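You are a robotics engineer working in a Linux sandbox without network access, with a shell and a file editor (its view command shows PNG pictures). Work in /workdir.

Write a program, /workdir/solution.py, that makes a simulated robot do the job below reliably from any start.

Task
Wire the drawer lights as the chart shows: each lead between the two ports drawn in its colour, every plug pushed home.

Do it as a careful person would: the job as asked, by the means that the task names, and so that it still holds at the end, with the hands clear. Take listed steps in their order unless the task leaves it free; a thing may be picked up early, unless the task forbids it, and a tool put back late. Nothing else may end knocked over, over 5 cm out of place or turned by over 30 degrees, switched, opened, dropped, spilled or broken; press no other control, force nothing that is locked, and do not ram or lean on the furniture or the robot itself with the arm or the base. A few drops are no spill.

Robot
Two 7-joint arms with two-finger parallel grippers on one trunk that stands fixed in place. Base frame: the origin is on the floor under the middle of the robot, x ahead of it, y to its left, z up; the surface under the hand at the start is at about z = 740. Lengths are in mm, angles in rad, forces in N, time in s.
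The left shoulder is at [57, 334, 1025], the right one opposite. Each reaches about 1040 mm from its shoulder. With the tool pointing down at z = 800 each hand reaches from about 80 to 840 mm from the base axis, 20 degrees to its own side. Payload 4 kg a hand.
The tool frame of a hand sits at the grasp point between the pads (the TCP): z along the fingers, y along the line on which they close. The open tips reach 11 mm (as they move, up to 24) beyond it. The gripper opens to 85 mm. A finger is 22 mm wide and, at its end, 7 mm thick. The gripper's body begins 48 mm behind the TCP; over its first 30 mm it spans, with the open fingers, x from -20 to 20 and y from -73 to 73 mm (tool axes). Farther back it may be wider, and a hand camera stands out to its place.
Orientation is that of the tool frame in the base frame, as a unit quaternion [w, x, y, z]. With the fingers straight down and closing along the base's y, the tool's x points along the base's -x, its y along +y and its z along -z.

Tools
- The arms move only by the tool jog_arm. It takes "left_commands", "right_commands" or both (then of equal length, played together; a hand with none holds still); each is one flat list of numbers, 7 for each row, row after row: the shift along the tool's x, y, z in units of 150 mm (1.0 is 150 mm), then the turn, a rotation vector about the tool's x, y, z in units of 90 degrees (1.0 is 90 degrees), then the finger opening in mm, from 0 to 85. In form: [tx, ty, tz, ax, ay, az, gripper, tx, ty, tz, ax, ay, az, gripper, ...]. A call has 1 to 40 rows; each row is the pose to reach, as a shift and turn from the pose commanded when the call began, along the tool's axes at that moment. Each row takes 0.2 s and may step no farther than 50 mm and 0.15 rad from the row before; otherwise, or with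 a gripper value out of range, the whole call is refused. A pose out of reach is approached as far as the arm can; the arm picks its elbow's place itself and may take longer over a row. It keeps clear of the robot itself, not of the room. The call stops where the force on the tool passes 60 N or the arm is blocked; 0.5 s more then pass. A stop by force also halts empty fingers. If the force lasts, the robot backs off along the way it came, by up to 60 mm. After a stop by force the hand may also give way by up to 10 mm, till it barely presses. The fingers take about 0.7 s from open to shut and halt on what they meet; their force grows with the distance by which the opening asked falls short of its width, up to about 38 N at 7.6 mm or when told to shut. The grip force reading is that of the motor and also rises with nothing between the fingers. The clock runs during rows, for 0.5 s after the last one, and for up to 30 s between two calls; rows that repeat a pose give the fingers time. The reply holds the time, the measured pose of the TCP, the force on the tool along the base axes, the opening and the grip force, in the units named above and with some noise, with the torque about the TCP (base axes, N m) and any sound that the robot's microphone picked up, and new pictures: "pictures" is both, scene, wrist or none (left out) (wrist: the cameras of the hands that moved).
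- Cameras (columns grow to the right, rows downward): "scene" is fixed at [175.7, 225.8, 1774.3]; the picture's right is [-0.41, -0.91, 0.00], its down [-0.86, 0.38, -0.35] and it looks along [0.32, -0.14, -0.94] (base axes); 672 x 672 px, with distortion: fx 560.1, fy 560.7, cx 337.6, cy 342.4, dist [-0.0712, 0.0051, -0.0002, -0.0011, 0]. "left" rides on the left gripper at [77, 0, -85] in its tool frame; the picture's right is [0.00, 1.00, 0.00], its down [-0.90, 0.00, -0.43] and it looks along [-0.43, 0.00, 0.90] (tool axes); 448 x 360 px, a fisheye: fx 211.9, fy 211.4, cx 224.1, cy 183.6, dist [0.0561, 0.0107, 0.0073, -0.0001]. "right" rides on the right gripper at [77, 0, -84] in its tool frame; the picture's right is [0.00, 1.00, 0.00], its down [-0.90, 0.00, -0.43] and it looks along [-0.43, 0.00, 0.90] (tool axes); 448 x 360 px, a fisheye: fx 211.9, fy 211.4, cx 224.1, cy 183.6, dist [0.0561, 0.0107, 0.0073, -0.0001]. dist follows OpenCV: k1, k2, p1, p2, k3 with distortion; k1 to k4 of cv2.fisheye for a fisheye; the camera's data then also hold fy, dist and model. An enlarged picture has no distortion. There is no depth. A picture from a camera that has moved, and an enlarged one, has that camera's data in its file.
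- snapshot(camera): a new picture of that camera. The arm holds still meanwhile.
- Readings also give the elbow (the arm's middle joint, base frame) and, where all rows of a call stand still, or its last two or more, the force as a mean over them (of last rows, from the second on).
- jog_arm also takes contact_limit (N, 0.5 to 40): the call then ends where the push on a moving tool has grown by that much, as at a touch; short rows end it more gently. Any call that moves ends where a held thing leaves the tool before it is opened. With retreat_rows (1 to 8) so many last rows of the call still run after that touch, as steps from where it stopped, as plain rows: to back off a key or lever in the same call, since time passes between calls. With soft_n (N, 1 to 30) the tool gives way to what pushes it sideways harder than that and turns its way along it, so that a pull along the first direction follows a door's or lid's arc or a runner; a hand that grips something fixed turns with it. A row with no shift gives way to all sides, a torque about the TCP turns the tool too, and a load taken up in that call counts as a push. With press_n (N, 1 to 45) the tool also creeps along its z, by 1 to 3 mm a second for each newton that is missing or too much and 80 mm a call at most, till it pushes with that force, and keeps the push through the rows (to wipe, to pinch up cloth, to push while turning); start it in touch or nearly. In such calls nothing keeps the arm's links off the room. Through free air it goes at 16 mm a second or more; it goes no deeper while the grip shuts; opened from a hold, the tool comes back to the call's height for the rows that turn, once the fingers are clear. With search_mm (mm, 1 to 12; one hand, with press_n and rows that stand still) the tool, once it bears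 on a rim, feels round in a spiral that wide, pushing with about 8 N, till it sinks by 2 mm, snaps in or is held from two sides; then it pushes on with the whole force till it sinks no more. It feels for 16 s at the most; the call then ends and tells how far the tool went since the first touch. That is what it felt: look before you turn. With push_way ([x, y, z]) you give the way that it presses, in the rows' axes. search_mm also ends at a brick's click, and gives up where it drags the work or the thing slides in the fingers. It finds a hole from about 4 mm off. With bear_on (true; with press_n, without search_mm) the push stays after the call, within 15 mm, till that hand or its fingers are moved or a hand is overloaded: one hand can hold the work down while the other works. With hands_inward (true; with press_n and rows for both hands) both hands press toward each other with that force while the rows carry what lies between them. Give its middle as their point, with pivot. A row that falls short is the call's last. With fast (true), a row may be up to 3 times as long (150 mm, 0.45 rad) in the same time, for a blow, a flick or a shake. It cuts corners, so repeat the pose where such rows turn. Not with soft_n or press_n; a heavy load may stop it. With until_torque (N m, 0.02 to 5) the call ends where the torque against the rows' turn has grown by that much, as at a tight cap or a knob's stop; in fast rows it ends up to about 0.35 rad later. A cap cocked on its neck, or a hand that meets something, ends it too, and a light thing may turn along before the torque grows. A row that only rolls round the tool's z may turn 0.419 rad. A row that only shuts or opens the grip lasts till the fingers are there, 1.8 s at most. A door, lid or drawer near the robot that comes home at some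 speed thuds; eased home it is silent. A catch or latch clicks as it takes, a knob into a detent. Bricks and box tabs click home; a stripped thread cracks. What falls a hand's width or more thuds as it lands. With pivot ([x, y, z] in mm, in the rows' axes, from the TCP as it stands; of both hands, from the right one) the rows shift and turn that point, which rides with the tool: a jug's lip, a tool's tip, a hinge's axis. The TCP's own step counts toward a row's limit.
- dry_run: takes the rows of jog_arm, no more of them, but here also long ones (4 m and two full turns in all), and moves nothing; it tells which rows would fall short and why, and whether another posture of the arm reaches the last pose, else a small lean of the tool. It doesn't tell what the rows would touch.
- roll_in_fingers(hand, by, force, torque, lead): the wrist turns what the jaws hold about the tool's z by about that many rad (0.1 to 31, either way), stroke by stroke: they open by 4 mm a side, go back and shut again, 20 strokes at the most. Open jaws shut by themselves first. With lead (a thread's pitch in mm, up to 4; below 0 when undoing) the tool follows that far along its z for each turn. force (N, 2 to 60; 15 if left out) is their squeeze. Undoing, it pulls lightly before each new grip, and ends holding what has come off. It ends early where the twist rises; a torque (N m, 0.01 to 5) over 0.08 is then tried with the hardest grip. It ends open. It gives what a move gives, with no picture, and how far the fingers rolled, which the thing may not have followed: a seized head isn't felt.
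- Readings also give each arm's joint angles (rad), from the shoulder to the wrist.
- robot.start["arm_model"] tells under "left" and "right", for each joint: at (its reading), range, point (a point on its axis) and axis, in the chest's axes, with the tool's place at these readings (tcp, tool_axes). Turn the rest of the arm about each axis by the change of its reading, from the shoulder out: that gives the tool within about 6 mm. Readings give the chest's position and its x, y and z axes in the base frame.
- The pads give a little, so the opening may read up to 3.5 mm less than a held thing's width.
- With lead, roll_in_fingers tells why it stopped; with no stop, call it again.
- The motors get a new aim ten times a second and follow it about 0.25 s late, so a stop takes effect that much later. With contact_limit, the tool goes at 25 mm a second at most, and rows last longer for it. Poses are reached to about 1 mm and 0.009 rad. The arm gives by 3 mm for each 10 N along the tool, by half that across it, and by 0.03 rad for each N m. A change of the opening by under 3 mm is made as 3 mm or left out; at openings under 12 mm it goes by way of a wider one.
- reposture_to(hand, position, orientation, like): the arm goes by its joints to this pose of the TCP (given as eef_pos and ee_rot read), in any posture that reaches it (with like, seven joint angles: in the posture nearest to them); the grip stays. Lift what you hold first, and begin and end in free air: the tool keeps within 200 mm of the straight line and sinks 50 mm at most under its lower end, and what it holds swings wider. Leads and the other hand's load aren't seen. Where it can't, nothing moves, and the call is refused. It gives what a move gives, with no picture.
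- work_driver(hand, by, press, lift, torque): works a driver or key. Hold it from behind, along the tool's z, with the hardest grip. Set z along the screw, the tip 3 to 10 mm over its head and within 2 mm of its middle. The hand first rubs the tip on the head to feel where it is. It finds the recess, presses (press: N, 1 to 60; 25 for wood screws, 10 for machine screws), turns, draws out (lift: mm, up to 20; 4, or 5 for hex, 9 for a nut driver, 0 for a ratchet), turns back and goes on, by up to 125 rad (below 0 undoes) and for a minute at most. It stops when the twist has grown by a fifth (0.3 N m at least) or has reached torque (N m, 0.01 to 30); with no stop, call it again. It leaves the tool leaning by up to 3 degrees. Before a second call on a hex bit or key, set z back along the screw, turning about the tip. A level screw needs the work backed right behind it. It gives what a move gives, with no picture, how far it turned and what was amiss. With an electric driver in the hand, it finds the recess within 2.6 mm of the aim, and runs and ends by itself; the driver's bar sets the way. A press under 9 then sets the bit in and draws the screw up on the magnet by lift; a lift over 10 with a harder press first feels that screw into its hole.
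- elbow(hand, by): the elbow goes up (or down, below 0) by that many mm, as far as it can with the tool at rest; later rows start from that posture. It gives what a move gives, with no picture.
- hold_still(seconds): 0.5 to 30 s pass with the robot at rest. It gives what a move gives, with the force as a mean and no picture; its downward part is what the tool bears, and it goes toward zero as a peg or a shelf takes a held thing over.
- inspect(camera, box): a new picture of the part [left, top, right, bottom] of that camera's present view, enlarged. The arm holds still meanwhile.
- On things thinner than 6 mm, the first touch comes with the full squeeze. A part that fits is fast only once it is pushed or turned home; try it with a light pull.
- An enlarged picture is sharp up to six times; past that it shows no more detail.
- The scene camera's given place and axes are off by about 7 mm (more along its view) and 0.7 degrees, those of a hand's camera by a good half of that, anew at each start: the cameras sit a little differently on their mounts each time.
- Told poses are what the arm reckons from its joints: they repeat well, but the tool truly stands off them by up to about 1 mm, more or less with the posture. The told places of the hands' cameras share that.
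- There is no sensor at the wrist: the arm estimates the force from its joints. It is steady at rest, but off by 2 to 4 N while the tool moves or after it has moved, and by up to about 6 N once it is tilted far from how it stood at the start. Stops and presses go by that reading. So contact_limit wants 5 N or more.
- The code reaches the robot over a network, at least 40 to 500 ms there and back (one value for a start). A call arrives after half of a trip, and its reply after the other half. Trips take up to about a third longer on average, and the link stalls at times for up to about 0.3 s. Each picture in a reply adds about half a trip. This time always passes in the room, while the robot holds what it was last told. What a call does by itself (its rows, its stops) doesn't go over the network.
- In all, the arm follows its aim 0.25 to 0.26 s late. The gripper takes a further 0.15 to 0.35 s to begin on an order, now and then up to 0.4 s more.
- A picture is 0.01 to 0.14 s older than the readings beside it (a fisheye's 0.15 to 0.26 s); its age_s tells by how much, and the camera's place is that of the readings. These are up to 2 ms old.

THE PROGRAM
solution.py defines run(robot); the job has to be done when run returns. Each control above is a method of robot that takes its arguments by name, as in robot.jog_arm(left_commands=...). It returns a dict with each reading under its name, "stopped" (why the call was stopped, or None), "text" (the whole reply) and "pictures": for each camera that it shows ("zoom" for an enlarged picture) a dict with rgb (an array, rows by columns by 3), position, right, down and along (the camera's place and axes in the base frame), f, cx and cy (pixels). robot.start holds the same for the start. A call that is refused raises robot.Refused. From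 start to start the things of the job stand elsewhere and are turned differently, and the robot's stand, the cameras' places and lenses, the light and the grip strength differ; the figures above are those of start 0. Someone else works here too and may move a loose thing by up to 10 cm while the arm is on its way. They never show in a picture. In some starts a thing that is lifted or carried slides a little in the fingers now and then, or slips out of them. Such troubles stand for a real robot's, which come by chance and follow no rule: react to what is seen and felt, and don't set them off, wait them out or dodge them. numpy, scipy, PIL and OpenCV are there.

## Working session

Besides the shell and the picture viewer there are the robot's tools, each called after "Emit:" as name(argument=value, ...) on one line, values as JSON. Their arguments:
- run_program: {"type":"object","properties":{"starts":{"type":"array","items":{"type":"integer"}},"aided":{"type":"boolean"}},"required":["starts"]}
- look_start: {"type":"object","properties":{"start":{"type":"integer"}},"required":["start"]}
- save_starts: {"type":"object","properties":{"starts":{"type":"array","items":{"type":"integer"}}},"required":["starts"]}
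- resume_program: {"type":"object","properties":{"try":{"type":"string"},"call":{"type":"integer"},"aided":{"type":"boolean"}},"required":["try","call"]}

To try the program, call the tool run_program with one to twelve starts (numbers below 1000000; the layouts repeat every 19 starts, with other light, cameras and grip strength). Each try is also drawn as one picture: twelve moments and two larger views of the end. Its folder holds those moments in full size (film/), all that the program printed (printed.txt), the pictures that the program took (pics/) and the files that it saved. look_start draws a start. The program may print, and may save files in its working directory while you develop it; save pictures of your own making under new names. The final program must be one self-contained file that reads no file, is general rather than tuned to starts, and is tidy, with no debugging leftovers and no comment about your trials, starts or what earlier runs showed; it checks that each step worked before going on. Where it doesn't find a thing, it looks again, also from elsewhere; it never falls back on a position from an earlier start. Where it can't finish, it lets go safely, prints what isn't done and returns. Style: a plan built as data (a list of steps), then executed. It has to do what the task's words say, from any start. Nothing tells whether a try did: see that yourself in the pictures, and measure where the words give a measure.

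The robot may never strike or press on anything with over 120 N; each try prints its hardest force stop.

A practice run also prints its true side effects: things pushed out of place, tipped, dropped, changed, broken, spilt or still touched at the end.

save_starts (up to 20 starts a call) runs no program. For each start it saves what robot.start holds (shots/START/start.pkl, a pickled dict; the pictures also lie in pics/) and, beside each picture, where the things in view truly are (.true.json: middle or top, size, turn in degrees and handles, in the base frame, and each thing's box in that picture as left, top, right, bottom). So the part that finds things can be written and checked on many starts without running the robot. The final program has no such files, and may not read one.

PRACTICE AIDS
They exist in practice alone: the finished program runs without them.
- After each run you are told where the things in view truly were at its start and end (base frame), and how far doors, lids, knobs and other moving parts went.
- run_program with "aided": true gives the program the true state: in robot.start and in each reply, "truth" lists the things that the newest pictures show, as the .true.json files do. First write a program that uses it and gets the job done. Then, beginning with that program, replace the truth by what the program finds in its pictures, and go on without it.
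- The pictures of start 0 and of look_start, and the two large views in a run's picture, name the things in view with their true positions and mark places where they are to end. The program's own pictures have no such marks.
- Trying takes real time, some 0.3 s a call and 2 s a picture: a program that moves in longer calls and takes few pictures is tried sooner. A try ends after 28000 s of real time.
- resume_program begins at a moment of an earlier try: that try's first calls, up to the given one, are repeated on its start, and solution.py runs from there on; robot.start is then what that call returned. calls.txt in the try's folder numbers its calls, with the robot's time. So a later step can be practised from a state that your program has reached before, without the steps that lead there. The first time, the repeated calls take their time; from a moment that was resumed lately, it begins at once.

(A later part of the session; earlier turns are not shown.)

View /workdir/v/a.png

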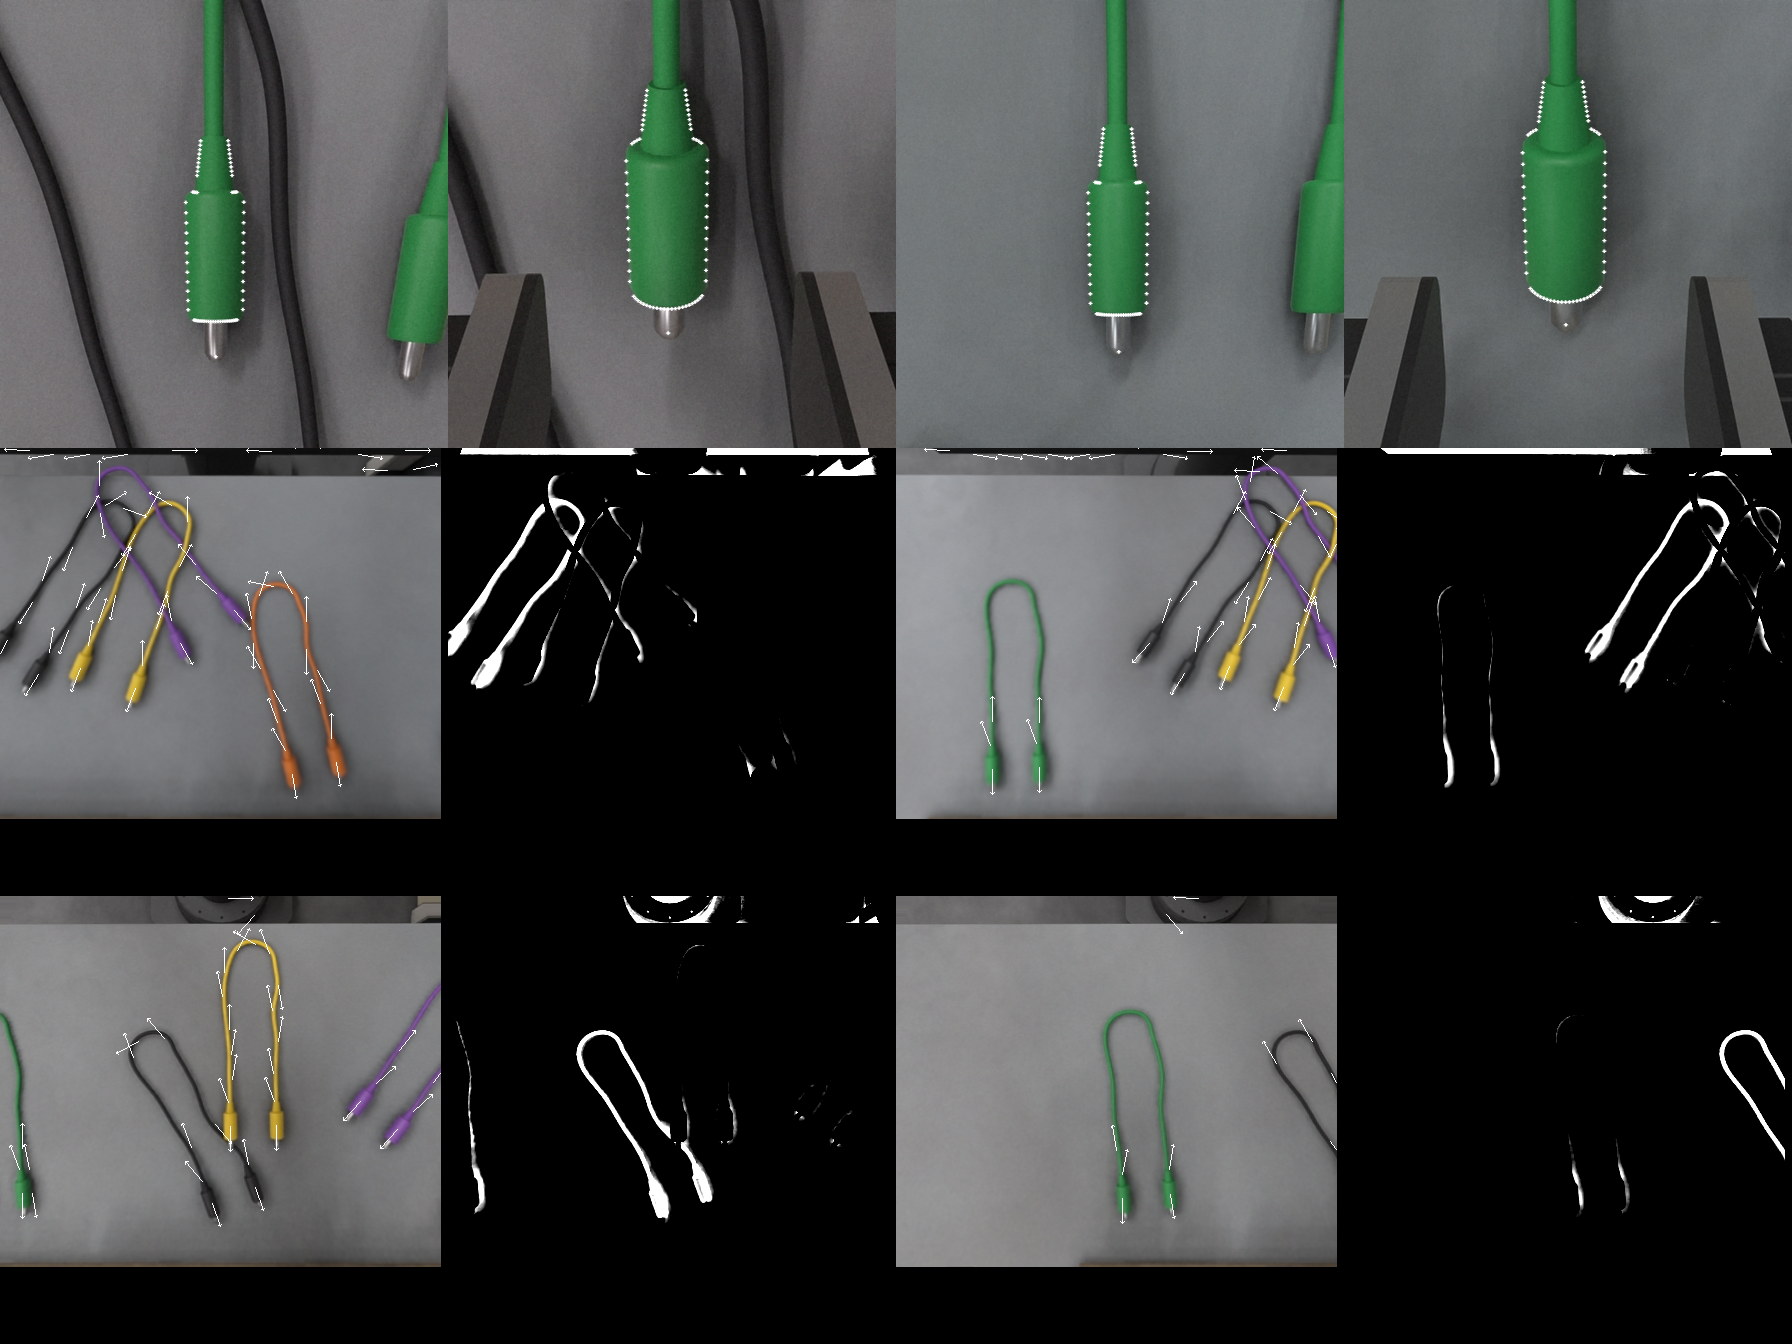

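```bash
cd /workdir && ls -la . src runs && wc -l src/*.py && cat src/a_head.py src/b_arm.py
```

```text
.:
total 152
drwxr-xr-x  8 agent agent  4096 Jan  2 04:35 .
drwxr-xr-x 22 root  root   4096 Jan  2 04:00 ..
-rw-r--r--  1 agent agent  6313 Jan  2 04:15 base.py
-rw-r--r--  1 agent agent   837 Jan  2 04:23 dev_rec.py
-rw-r--r--  1 agent agent   869 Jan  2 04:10 e1.py
-rw-r--r--  1 agent agent   948 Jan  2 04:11 e2.py
-rw-r--r--  1 agent agent   286 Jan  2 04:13 e3.py
-rw-r--r--  1 agent agent  1294 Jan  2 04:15 e4.py
-rw-r--r--  1 agent agent  1317 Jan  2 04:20 e5.py
-rw-r--r--  1 agent agent   883 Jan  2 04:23 e6.py
-rw-r--r--  1 agent agent  1557 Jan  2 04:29 e7.py
-rw-r--r--  1 agent agent   857 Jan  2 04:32 e8.py
-rw-r--r--  1 agent agent 29364 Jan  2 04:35 lib.py
-rw-r--r--  1 agent agent  1303 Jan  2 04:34 mont.py
drwxr-xr-x  2 agent agent  4096 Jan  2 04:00 pics
drwxr-xr-x 17 agent agent  4096 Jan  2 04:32 runs
drwxr-xr-x 21 agent agent  4096 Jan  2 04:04 shots
-rw-r--r--  1 agent agent 19669 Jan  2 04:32 solution.py
drwxr-xr-x  2 agent agent  4096 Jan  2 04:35 src
drwxr-xr-x  3 agent agent  4096 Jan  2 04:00 start0
-rw-r--r--  1 agent agent  2281 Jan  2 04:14 t1.py
-rw-r--r--  1 agent agent   792 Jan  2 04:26 t2.py
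-rw-r--r--  1 agent agent  1327 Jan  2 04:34 t3.py
-rw-r--r--  1 agent agent  1993 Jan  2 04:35 t4.py
drwxr-xr-x  2 agent agent  4096 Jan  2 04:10 v

runs:
total 68
drwxr-xr-x 17 agent agent 4096 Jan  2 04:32 .
drwxr-xr-x  8 agent agent 4096 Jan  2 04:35 ..
drwxr-xr-x  4 agent agent 4096 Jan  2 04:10 002_start0
drwxr-xr-x  4 agent agent 4096 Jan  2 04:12 003_start0
drwxr-xr-x  4 agent agent 4096 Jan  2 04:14 004_start1
drwxr-xr-x  4 agent agent 4096 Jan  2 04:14 004_start10
drwxr-xr-x  4 agent agent 4096 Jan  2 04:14 004_start3
drwxr-xr-x  4 agent agent 4096 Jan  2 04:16 005_start0
drwxr-xr-x  4 agent agent 4096 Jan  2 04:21 006_start0
drwxr-xr-x  4 agent agent 4096 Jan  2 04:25 007_start10
drwxr-xr-x  4 agent agent 4096 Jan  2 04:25 007_start6
drwxr-xr-x  4 agent agent 4096 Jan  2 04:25 007_start7
drwxr-xr-x  4 agent agent 4096 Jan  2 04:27 008_start15
drwxr-xr-x  4 agent agent 4096 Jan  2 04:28 008_start2
drwxr-xr-x  4 agent agent 4096 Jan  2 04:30 009_start15
drwxr-xr-x  4 agent agent 4096 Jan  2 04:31 009_start18
drwxr-xr-x  4 agent agent 4096 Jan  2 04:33 010_start15

src:
total 44
drwxr-xr-x 2 agent agent 4096 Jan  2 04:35 .
drwxr-xr-x 8 agent agent 4096 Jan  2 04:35 ..
-rw-r--r-- 1 agent agent 4275 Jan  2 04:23 a_head.py
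-rw-r--r-- 1 agent agent 6445 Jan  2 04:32 b_arm.py
-rw-r--r-- 1 agent agent 7255 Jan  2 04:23 c_ports.py
-rw-r--r-- 1 agent agent 3508 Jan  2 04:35 d_colour.py
-rw-r--r-- 1 agent agent 7881 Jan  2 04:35 e_plugs.py
  115 src/a_head.py
  123 src/b_arm.py
  151 src/c_ports.py
   70 src/d_colour.py
  156 src/e_plugs.py
  615 total
"""Wire the drawer lights as the chart shows.

The hand cameras are calibrated on the ports of the rail, the chart is read, and a plan (a list of
steps) is made from it.  For each port a plug of its colour is then found, picked from the table,
measured in the fingers, aimed at the port, pushed home and checked.

Lengths are in mm, forces in N and angles in degrees.
"""
import itertools
from collections import Counter, namedtuple

import cv2
import numpy as np
from scipy import ndimage
from scipy.optimize import least_squares
from scipy.spatial.transform import Rotation

UP = np.array([0.0, 0.0, 1.0])
TABLE_Z = 740.0
PORT_HEIGHT = 35.0                    # of the ports over the table
HOLE_RADIUS, RING_RADIUS = 3.3, 7.7   # a port is a dark hole in a pale ring


class Trouble(Exception):
    """A step did not work; it may be tried again."""


# ---------------------------------------------------------------- geometry

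def unit(v):
    return v / np.linalg.norm(v, axis=-1, keepdims=True)


def wrap(angle):
    return (angle + 180.0) % 360.0 - 180.0


def heading(yaw, rise=0.0):
    """The direction that is turned left from x by yaw and climbs by rise."""
    yaw, rise = np.radians([yaw, rise])
    return np.array([np.cos(yaw) * np.cos(rise), np.sin(yaw) * np.cos(rise), np.sin(rise)])


def yaw_of(v):
    return float(np.degrees(np.arctan2(v[1], v[0])))


def rise_of(v):
    return float(np.degrees(np.arctan2(v[2], np.hypot(v[0], v[1]))))


class Pose(namedtuple("Pose", "at yaw pitch roll", defaults=(0.0, 0.0, 0.0))):
    """A pose of the tool.  With no angles the fingers point down and the camera looks along x;
    pitch swings the fingertips forward, roll swings them to the left."""

    @property
    def axes(self):
        turn = Rotation.from_euler("ZXY", [self.yaw, self.roll, -self.pitch], degrees=True)
        return turn.as_matrix() @ np.diag([-1.0, 1.0, -1.0])

    def shifted(self, by):
        return self._replace(at=self.at + by)

    def at_height(self, z):
        return self._replace(at=np.array([self.at[0], self.at[1], z]))

    def toward(self, other, part):
        return Pose(*(a + part * (b - a) for a, b in zip(self, other)))

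    def putting(self, point, where):
        """The same orientation, placed so that a point of the tool frame lies at where."""
        return self._replace(at=np.asarray(where, float) - self.axes @ point)


def read_pose(position, quaternion):
    w, x, y, z = quaternion
    axes = Rotation.from_quat([x, y, z, w]).as_matrix() @ np.diag([-1.0, 1.0, -1.0])
    yaw, roll, pitch = Rotation.from_matrix(axes).as_euler("ZXY", degrees=True)
    return Pose(np.array(position, float), yaw, -pitch, roll)


class View:
    """An enlarged picture and its pinhole camera, corrected by the error of the camera's mount."""

    def __init__(self, picture, mount):
        self.picture = picture
        self.rgb = picture["rgb"]
        told = np.array([picture["right"], picture["down"], picture["along"]], float).T
        self.at = np.array(picture["position"], float) + told @ mount[:3]
        self.axes = told @ Rotation.from_rotvec(mount[3:], degrees=True).as_matrix()
        self.f = picture["f"]
        self.middle = np.array([picture["cx"], picture["cy"]]) - 0.5

    def project(self, points):
        local = (points - self.at) @ self.axes
        return self.middle + self.f * local[..., :2] / np.maximum(local[..., 2:], 1e-3)

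    def rays(self, pixels):
        flat = (np.asarray(pixels, float) - self.middle) / self.f
        return unit(np.concatenate([flat, np.ones_like(flat[..., :1])], axis=-1) @ self.axes.T)

    def on_plane(self, pixels, point, normal):
        rays = self.rays(pixels)
        return self.at + rays * (((point - self.at) @ normal) / (rays @ normal))[..., None]

    def sees(self, points):
        pixels = self.project(points)
        return np.all((pixels >= 0) & (pixels <= np.array(self.rgb.shape[1::-1]) - 1), axis=-1)

    def sample(self, image, points):
        """The values of an image of this view at a two-dimensional array of points in space."""
        pixels = self.project(points).astype(np.float32)
        return cv2.remap(image, pixels[..., 0], pixels[..., 1], cv2.INTER_LINEAR,
                         borderMode=cv2.BORDER_REPLICATE)


# ---------------------------------------------------------------- the arms

class Arm:
    """One arm with its gripper and its camera."""

    WRIST = 310.0                  # from the TCP back to the middle of the wrist
    REACH = (275.0, 700.0)         # comfortable distances from the shoulder to the wrist

    def __init__(self, robot, name):
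        self.robot, self.name = robot, name
        self.side = 1.0 if name == "left" else -1.0
        self.reply = robot.start
        self.aim = self.pose
        self.grip = 85.0
        self.mount = np.zeros(6)
        self.home = Pose(np.array([400.0, self.side * 330.0, TABLE_Z + 300.0]))
        self.shoulder = np.array(robot.start["chest position"]) + robot.start["arm_model"][name]["point"][1]
        self.lens = robot.start["pictures"][name]
        lens_axes = np.array([self.lens["right"], self.lens["down"], self.lens["along"]]).T
        self.camera_at = (self.lens["position"] - self.aim.at) @ self.aim.axes
        self.camera_axes = self.aim.axes.T @ lens_axes

    def reading(self, what):
        return self.reply[f"{self.name}_{what}"]

    @property
    def pose(self):
        return read_pose(self.reading("eef_pos"), self.reading("ee_rot"))

    def overreach(self, pose):
        """By how far a pose lies outside the arm's comfortable reach."""
        span = np.linalg.norm(pose.at - self.WRIST * pose.axes[:, 2] - self.shoulder)
        return max(0.0, self.REACH[0] - span, span - self.REACH[1])

    def jog(self, poses, **options):
        """One call of jog_arm through these poses.  Its rows count from the pose last commanded."""
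        axes, rows = self.aim.axes, []
        for pose in poses:
            turn = Rotation.from_matrix(axes.T @ pose.axes).as_rotvec(degrees=True)
            rows += [*((pose.at - self.aim.at) @ axes / 150.0), *(turn / 90.0), self.grip]
        self.reply = self.robot.jog_arm(**{f"{self.name}_commands": [float(v) for v in rows]}, **options)
        self.aim = self.pose if self.reply["stopped"] else poses[-1]
        return not self.reply["stopped"]

    def rows_through(self, stations, step):
        rows, last = [], self.aim
        for pose in stations:
            turn = Rotation.from_matrix(last.axes.T @ pose.axes).magnitude()
            turn = max(turn, np.radians(sum(abs(a - b) for a, b in zip(last[1:], pose[1:]))))
            count = int(np.ceil(max(np.linalg.norm(pose.at - last.at) / step, turn / 0.14, 1)))
            rows += [last.toward(pose, (k + 1) / count) for k in range(count)]
            last = pose
        return rows

    def move(self, *stations, step=45.0, grip=None, wait=1):
        """Go through the stations in free air and make sure that the last one is reached."""
        self.grip = self.grip if grip is None else grip
        rows = self.rows_through(stations, step) + [stations[-1]] * wait
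        for first in range(0, len(rows), 40):
            if not self.jog(rows[first:first + 40]):
                raise Trouble(f"the {self.name} arm was stopped: {self.reply['stopped']}")
        pose = self.pose
        off = Rotation.from_matrix(pose.axes.T @ self.aim.axes).magnitude()
        if np.linalg.norm(pose.at - self.aim.at) > 4.0 or off > 0.04:
            self.aim = pose
            raise Trouble(f"the {self.name} arm fell short of {np.round(stations[-1].at)}")
        self.aim = self.aim.toward(pose._replace(yaw=self.aim.yaw + wrap(pose.yaw - self.aim.yaw)), 0.3)

    def travel(self, pose, over=TABLE_Z + 120.0, grip=None):
        """Go to a pose with the hand empty, keeping over the things on the table."""
        start = self.aim
        if np.linalg.norm((pose.at - start.at)[:2]) < 15.0 and abs(pose.yaw - start.yaw) < 15.0:
            return self.move(pose, grip=grip)
        lifted = [p.at_height(over) for p in (start, pose) if p.at[2] < over]
        self.move(*lifted, pose, grip=grip)

    def take_working_posture(self):
        """Turn the wrist over, so that the tool can swivel far to both sides.  That is done with
        the tool nearly in line with the forearm, where it hardly moves the hand."""
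        for pitch, x in ((32.0, 500.0), (40.0, 540.0), (25.0, 460.0), (36.0, 560.0)):
            pose = Pose(np.array([x, self.side * 300.0, TABLE_Z + 220.0]), pitch=pitch)
            self.travel(pose)
            qx, qy, qz, qw = Rotation.from_matrix(pose.axes).as_quat()
            try:
                self.reply = self.robot.reposture_to(
                    hand=self.name, position=[float(v) for v in pose.at], orientation=[qw, qx, qy, qz],
                    like=[self.side * 0.5, 0.25, self.side * 0.5, 2.2, self.side * 2.4, -0.3, self.side * 0.7])
            except self.robot.Refused:
                continue
            self.aim = self.pose
            self.travel(self.home)
            joints = self.reading("joint angles")
            if joints[1] > 0.0 > joints[5] and self.side * joints[4] > 0.0:
                return
        self.travel(self.home)

    def facing(self, target, distance, pose, dip=0.0):
        """The pose with that orientation from which the camera sees the target at that distance,
        dip degrees under the middle of its picture."""
        sight = self.camera_axes @ np.array([0.0, np.sin(np.radians(dip)), np.cos(np.radians(dip))])
        return pose.putting(self.camera_at + self.mount_shift + distance * sight, target)

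    @property
    def mount_shift(self):
        return self.camera_axes @ self.mount[:3]

    def zoom(self, box):
        picture = self.robot.inspect(camera=self.name, box=[float(v) for v in box])["pictures"]["zoom"]
        return View(picture, self.mount)

    def look_at(self, target, radius):
        """An enlarged picture of what lies within the radius round the target."""
        pose, lens = self.pose, self.lens
        x, y, z = ((target - pose.at) @ pose.axes - self.camera_at - self.mount_shift) @ self.camera_axes
        angle = np.arctan2(np.hypot(x, y), z)
        bent = angle * (1.0 + sum(k * angle ** (2 * n + 2) for n, k in enumerate(lens["dist"])))
        middle = np.array([lens["cx"], lens["cy"]]) + lens["f"] * bent * unit(np.array([x, y]) + 1e-9)
        half = max(37.0, lens["f"] * np.arctan2(radius, np.linalg.norm([x, y, z])))
        size = np.array(lens["rgb"].shape[1::-1]) - 1.0
        middle = np.clip(middle, 20.0, size - 20.0)
        return self.zoom([*np.maximum(middle - half, 0.0), *np.minimum(middle + half, size)])
```

```bash
cd /workdir && cat src/c_ports.py src/d_colour.py
```

```text
# ---------------------------------------------------------------- the rail and its ports

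def circle(radius, count, across):
    angles = np.linspace(0.0, 2.0 * np.pi, count, endpoint=False)[:, None]
    return radius * (np.cos(angles) * across + np.sin(angles) * UP)


def hole_middle(view, grey, near, inward):
    """The middle of the dark hole close to a point, in the upright plane through that point."""
    across = np.cross(UP, inward)
    u, v = np.meshgrid(np.arange(-5.0, 5.01, 0.125), np.arange(-5.0, 5.01, 0.125))
    radius = np.hypot(u, v)
    for _ in range(4):
        patch = view.sample(grey, near + u[..., None] * across + v[..., None] * UP)
        dark, pale = np.median(patch[radius < 1.5]), np.median(patch[(radius > 4.4) & (radius < 5.0)])
        weight = np.clip(2.0 * (pale - patch) / max(pale - dark, 1.0) - 0.5, 0.0, 1.0) * (radius < 5.0) + 1e-6
        near = near + across * np.average(u, weights=weight) + UP * np.average(v, weights=weight)
    return near


def port_likeness(view, grey, points, inward):
    """For each point, up to 1: how cleanly a dark hole in a pale ring shows there."""
    across = np.cross(UP, inward)
    hole = view.sample(grey, points[:, None] + np.vstack([circle(r, 8, across) for r in (0.6, 1.5)]))
    ring = view.sample(grey, points[:, None] + np.vstack([circle(r, 16, across) for r in (4.9, 6.2)]))
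    contrast = ring.mean(axis=1) - hole.mean(axis=1)
    margin = np.percentile(ring, 6, axis=1) - hole.max(axis=1)
    whole = view.sees(points[:, None] + circle(RING_RADIUS, 8, across)).all(axis=1)
    return margin / np.maximum(contrast, 1.0) * (contrast > 0.25 * ring.mean(axis=1) + 5.0) * whole


def find_ports(view, inward):
    """The ports in a picture, placed as if they were at their usual height."""
    grey = cv2.GaussianBlur(view.rgb.astype(np.float32).mean(axis=2), (0, 0), 0.6)
    spots = []
    for size in (1.2, 2.0, 3.3, 5.5, 9.0):
        dip = cv2.GaussianBlur(grey, (0, 0), 1.8 * size) - cv2.GaussianBlur(grey, (0, 0), size)
        spots.append(np.argwhere((dip == ndimage.maximum_filter(dip, int(3 * size) | 1)) & (dip > 3.0))[:, ::-1])
    spots = np.vstack(spots)
    spots = spots[view.rays(spots)[:, 2] < -0.2]
    if not len(spots):
        return []
    points = view.on_plane(spots, (TABLE_Z + PORT_HEIGHT) * UP, UP)
    ports = []
    for point in points[port_likeness(view, grey, points, inward) > 0.2]:
        if all(np.linalg.norm(point - port) > 8.0 for port in ports):
            point = hole_middle(view, grey, point, inward)
            if port_likeness(view, grey, point[None], inward)[0] > 0.6:
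                ports.append(point)
    return ports


class Rail:
    """The line on which the ports lie.  Places are given as (before, along): how far before the
    ports' faces, and how far to the left."""

    def __init__(self, points):
        points = np.array(points)
        self.origin = points.mean(axis=0)
        self.yaw = -np.degrees(np.arctan(np.polyfit(points[:, 1], points[:, 0], 1)[0]))
        self.inward, self.leftward = heading(self.yaw), heading(self.yaw + 90.0)
        self.table = self.origin[2] - PORT_HEIGHT

    def before(self, point):
        return (self.origin - point) @ self.inward

    def along(self, point):
        return point @ self.leftward

    def place(self, before, along, height):
        """The point at that place and that height over the table."""
        point = self.origin - before * self.inward + (along - self.along(self.origin)) * self.leftward
        return point + (height - PORT_HEIGHT) * UP


def longest_row(points, tolerance):
    """The most points that lie on one line across the robot's front."""
    best = []
    for a, b in itertools.combinations(points, 2):
        if abs(a[1] - b[1]) > max(30.0, 3.0 * abs(a[0] - b[0])):
            normal = unit(np.cross(UP, b - a))
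            row = [p for p in points if abs((p - a) @ normal) < tolerance]
            best = max(best, row, key=len)
    return best


def glimpse_rail(arm):
    """Find the rail roughly, from afar."""
    for x, y, height in ((400, 170, 200), (500, 120, 170), (330, 100, 200), (500, 270, 170), (580, 170, 200)):
        arm.travel(Pose(np.array([x, arm.side * y, TABLE_Z + height]), pitch=15.0))
        row = longest_row(find_ports(arm.zoom([134, 140, 314, 320]), heading(0.0)), 4.0)
        if len(row) >= 3:
            return Rail(row)
    raise Trouble("the rail of ports was not found")


def adjust(sightings, guesses):
    """Bundle adjustment: the error of the camera's mount and the places of the ports."""
    def misfit(x):
        places, out = x[6:].reshape(-1, 3), [x[:3] / 20.0, x[3:6] / 2.0]
        for picture, numbers, pixels in sightings:
            view = View(picture, x[:6])
            scale = np.linalg.norm(places[numbers] - view.at, axis=1, keepdims=True) / view.f
            out.append(((view.project(places[numbers]) - pixels) * scale).ravel())
        return np.concatenate(out + [0.1 * (places[:, 2] - np.median(places[:, 2]))])

    fit = least_squares(misfit, np.concatenate([np.zeros(6), np.ravel(guesses)]), loss="soft_l1", f_scale=0.3)
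    return fit.x[:6], fit.x[6:].reshape(-1, 3)


def survey_rail(arm, stride=110.0):
    """Look along the rail as far as the arm reaches, calibrate its camera and return the ports seen."""
    rail = glimpse_rail(arm)
    arm.mount = np.zeros(6)
    sightings, guesses = [], []

    def station(along, yaw=0.0, pitch=15.0, distance=190.0):
        return arm.facing(rail.place(0.0, along, PORT_HEIGHT), distance, Pose(None, rail.yaw + yaw, pitch))

    def observe(pose, half):
        arm.travel(pose, over=TABLE_Z + 100.0)
        view = arm.zoom([224 - half, 184 - half, 224 + half, 184 + half])
        seen = [p for p in find_ports(view, rail.inward) if abs(rail.before(p)) < 30.0]
        numbers = []
        for point in seen:
            gaps = [abs(rail.along(point - guess)) for guess in guesses] + [18.0]
            numbers.append(int(np.argmin(gaps)))
            if numbers[-1] == len(guesses):
                guesses.append(point)
        if seen:
            sightings.append((view.picture, numbers, view.project(np.array(seen))))
        return seen

    centre = rail.along(rail.origin)
    for way in (arm.side, -arm.side):
        along = centre if way == arm.side else centre + way * stride
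        while arm.side * along > -130.0 and not arm.overreach(station(along, pitch=22.0)):
            seen = observe(station(along, pitch=22.0 if arm.overreach(station(along)) else 15.0), 125)
            if len(guesses) >= 3:
                rail = Rail(longest_row(guesses, 8.0))
            if not any(way * (rail.along(p) - along) > 10.0 for p in seen):
                break
            along += way * stride
    middle = min((rail.along(g) for g in guesses), key=lambda along: abs(along - arm.side * 130.0))
    for yaw, pitch, distance in ((30, 25, 170), (30, 2, 200), (-30, 2, 200), (-30, 25, 170), (0, 28, 240)):
        observe(station(middle, yaw, pitch, distance), 90)
    arm.mount, places = adjust(sightings, guesses)
    counts = Counter(number for _, numbers, _ in sightings for number in numbers)
    return longest_row([place for number, place in enumerate(places) if counts[number] > 1], 3.0)


# ---------------------------------------------------------------- colours and the chart

HUES = {"red": 2.0, "orange": 22.0, "yellow": 46.0, "green": 134.0, "blue": 221.0, "purple": 276.0}
COLOURS = [*HUES, "black"]


def balanced(rgb):
    """The picture scaled so that its grey background is (1, 1, 1)."""
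    image = rgb.astype(np.float32) + 1.0
    pixels = image[::4, ::4].reshape(-1, 3)
    level = pixels.max(axis=1)
    grey = pixels.min(axis=1) > 0.62 * level
    grey &= level >= np.percentile(level[grey], 45) if grey.any() else True
    return image / (np.median(pixels[grey], axis=0) if grey.any() else np.float32(128.0))


def colour_strengths(image):
    """For each colour, how strongly each pixel of a balanced picture shows it (about 0.5 in full)."""
    hue = cv2.cvtColor(image, cv2.COLOR_RGB2HSV)[..., 0]
    chroma = image.max(axis=2) - image.min(axis=2)
    vivid = chroma / (image.max(axis=2) + 0.12)
    gaps = np.array([np.abs(wrap(hue - value)) for value in HUES.values()])
    nearest = gaps.argmin(axis=0)
    strengths = {colour: vivid * (nearest == n) * (gaps[n] < 30.0) for n, colour in enumerate(HUES)}
    strengths["black"] = -0.5 * np.log(image.max(axis=2) + 2.0 * np.maximum(chroma - 0.1, 0.0) + 0.05)
    return strengths


def colour_shares(image, width):
    """For each colour, the share (0 to 1) of each pixel that it covers.  Black counts only where
    it is darker than its surroundings and at most width pixels across."""
    strengths = colour_strengths(image)
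    shares = {colour: np.clip((strengths[colour] - 0.16) / 0.18, 0.0, 1.0) for colour in HUES}
    dark = strengths["black"]
    around = cv2.morphologyEx(np.maximum(dark, -0.03), cv2.MORPH_OPEN,
                              cv2.getStructuringElement(cv2.MORPH_ELLIPSE, (width, width)))
    shares["black"] = np.clip((dark - around - 0.15) / 0.12, 0.0, 1.0)
    return shares


def chart_order(view):
    """The colours of the chart's ports from left to right, or None.  Below the drawn devices a
    line across the sheet meets every lead twice; such lines are tried and the most common order wins."""
    smooth = cv2.GaussianBlur(view.rgb, (0, 0), 0.6)
    image = balanced(smooth)
    level = image.min(axis=2) * (image.min(axis=2) > 0.7 * image.max(axis=2))
    white = np.percentile(level, 92)
    parts, count = ndimage.label(ndimage.binary_opening(level > 0.8 * white, iterations=2))
    if not count:
        return None
    paper = parts == 1 + np.argmax(np.bincount(parts.ravel())[1:])
    sheet = np.zeros(paper.shape, np.uint8)
    cv2.fillConvexPoly(sheet, cv2.convexHull(np.argwhere(paper)[:, ::-1].astype(np.int32)), 1)
    image = image / np.median(image[paper], axis=0)
    strengths = colour_strengths(image)
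    ink = np.zeros(paper.shape, np.uint8)
    ink[image.max(axis=2) < 0.62] = len(COLOURS)
    for number, colour in enumerate(HUES):
        ink[strengths[colour] > 0.17] = number + 1
    ink *= cv2.erode(sheet, np.ones((5, 5), np.uint8))
    votes = Counter()
    for angle in range(-24, 25, 2):
        turn = cv2.getRotationMatrix2D((ink.shape[1] / 2, ink.shape[0] / 2), angle, 1.0)
        for row in cv2.warpAffine(ink, turn, ink.shape[::-1], flags=cv2.INTER_NEAREST):
            strokes = [Counter(run).most_common(1)[0][0] for inked, run in itertools.groupby(row.tolist(), bool) if inked]
            if len(strokes) >= 8 and set(Counter(strokes).values()) == {2}:
                votes[tuple(COLOURS[number - 1] for number in strokes)] += 1
    return votes
```

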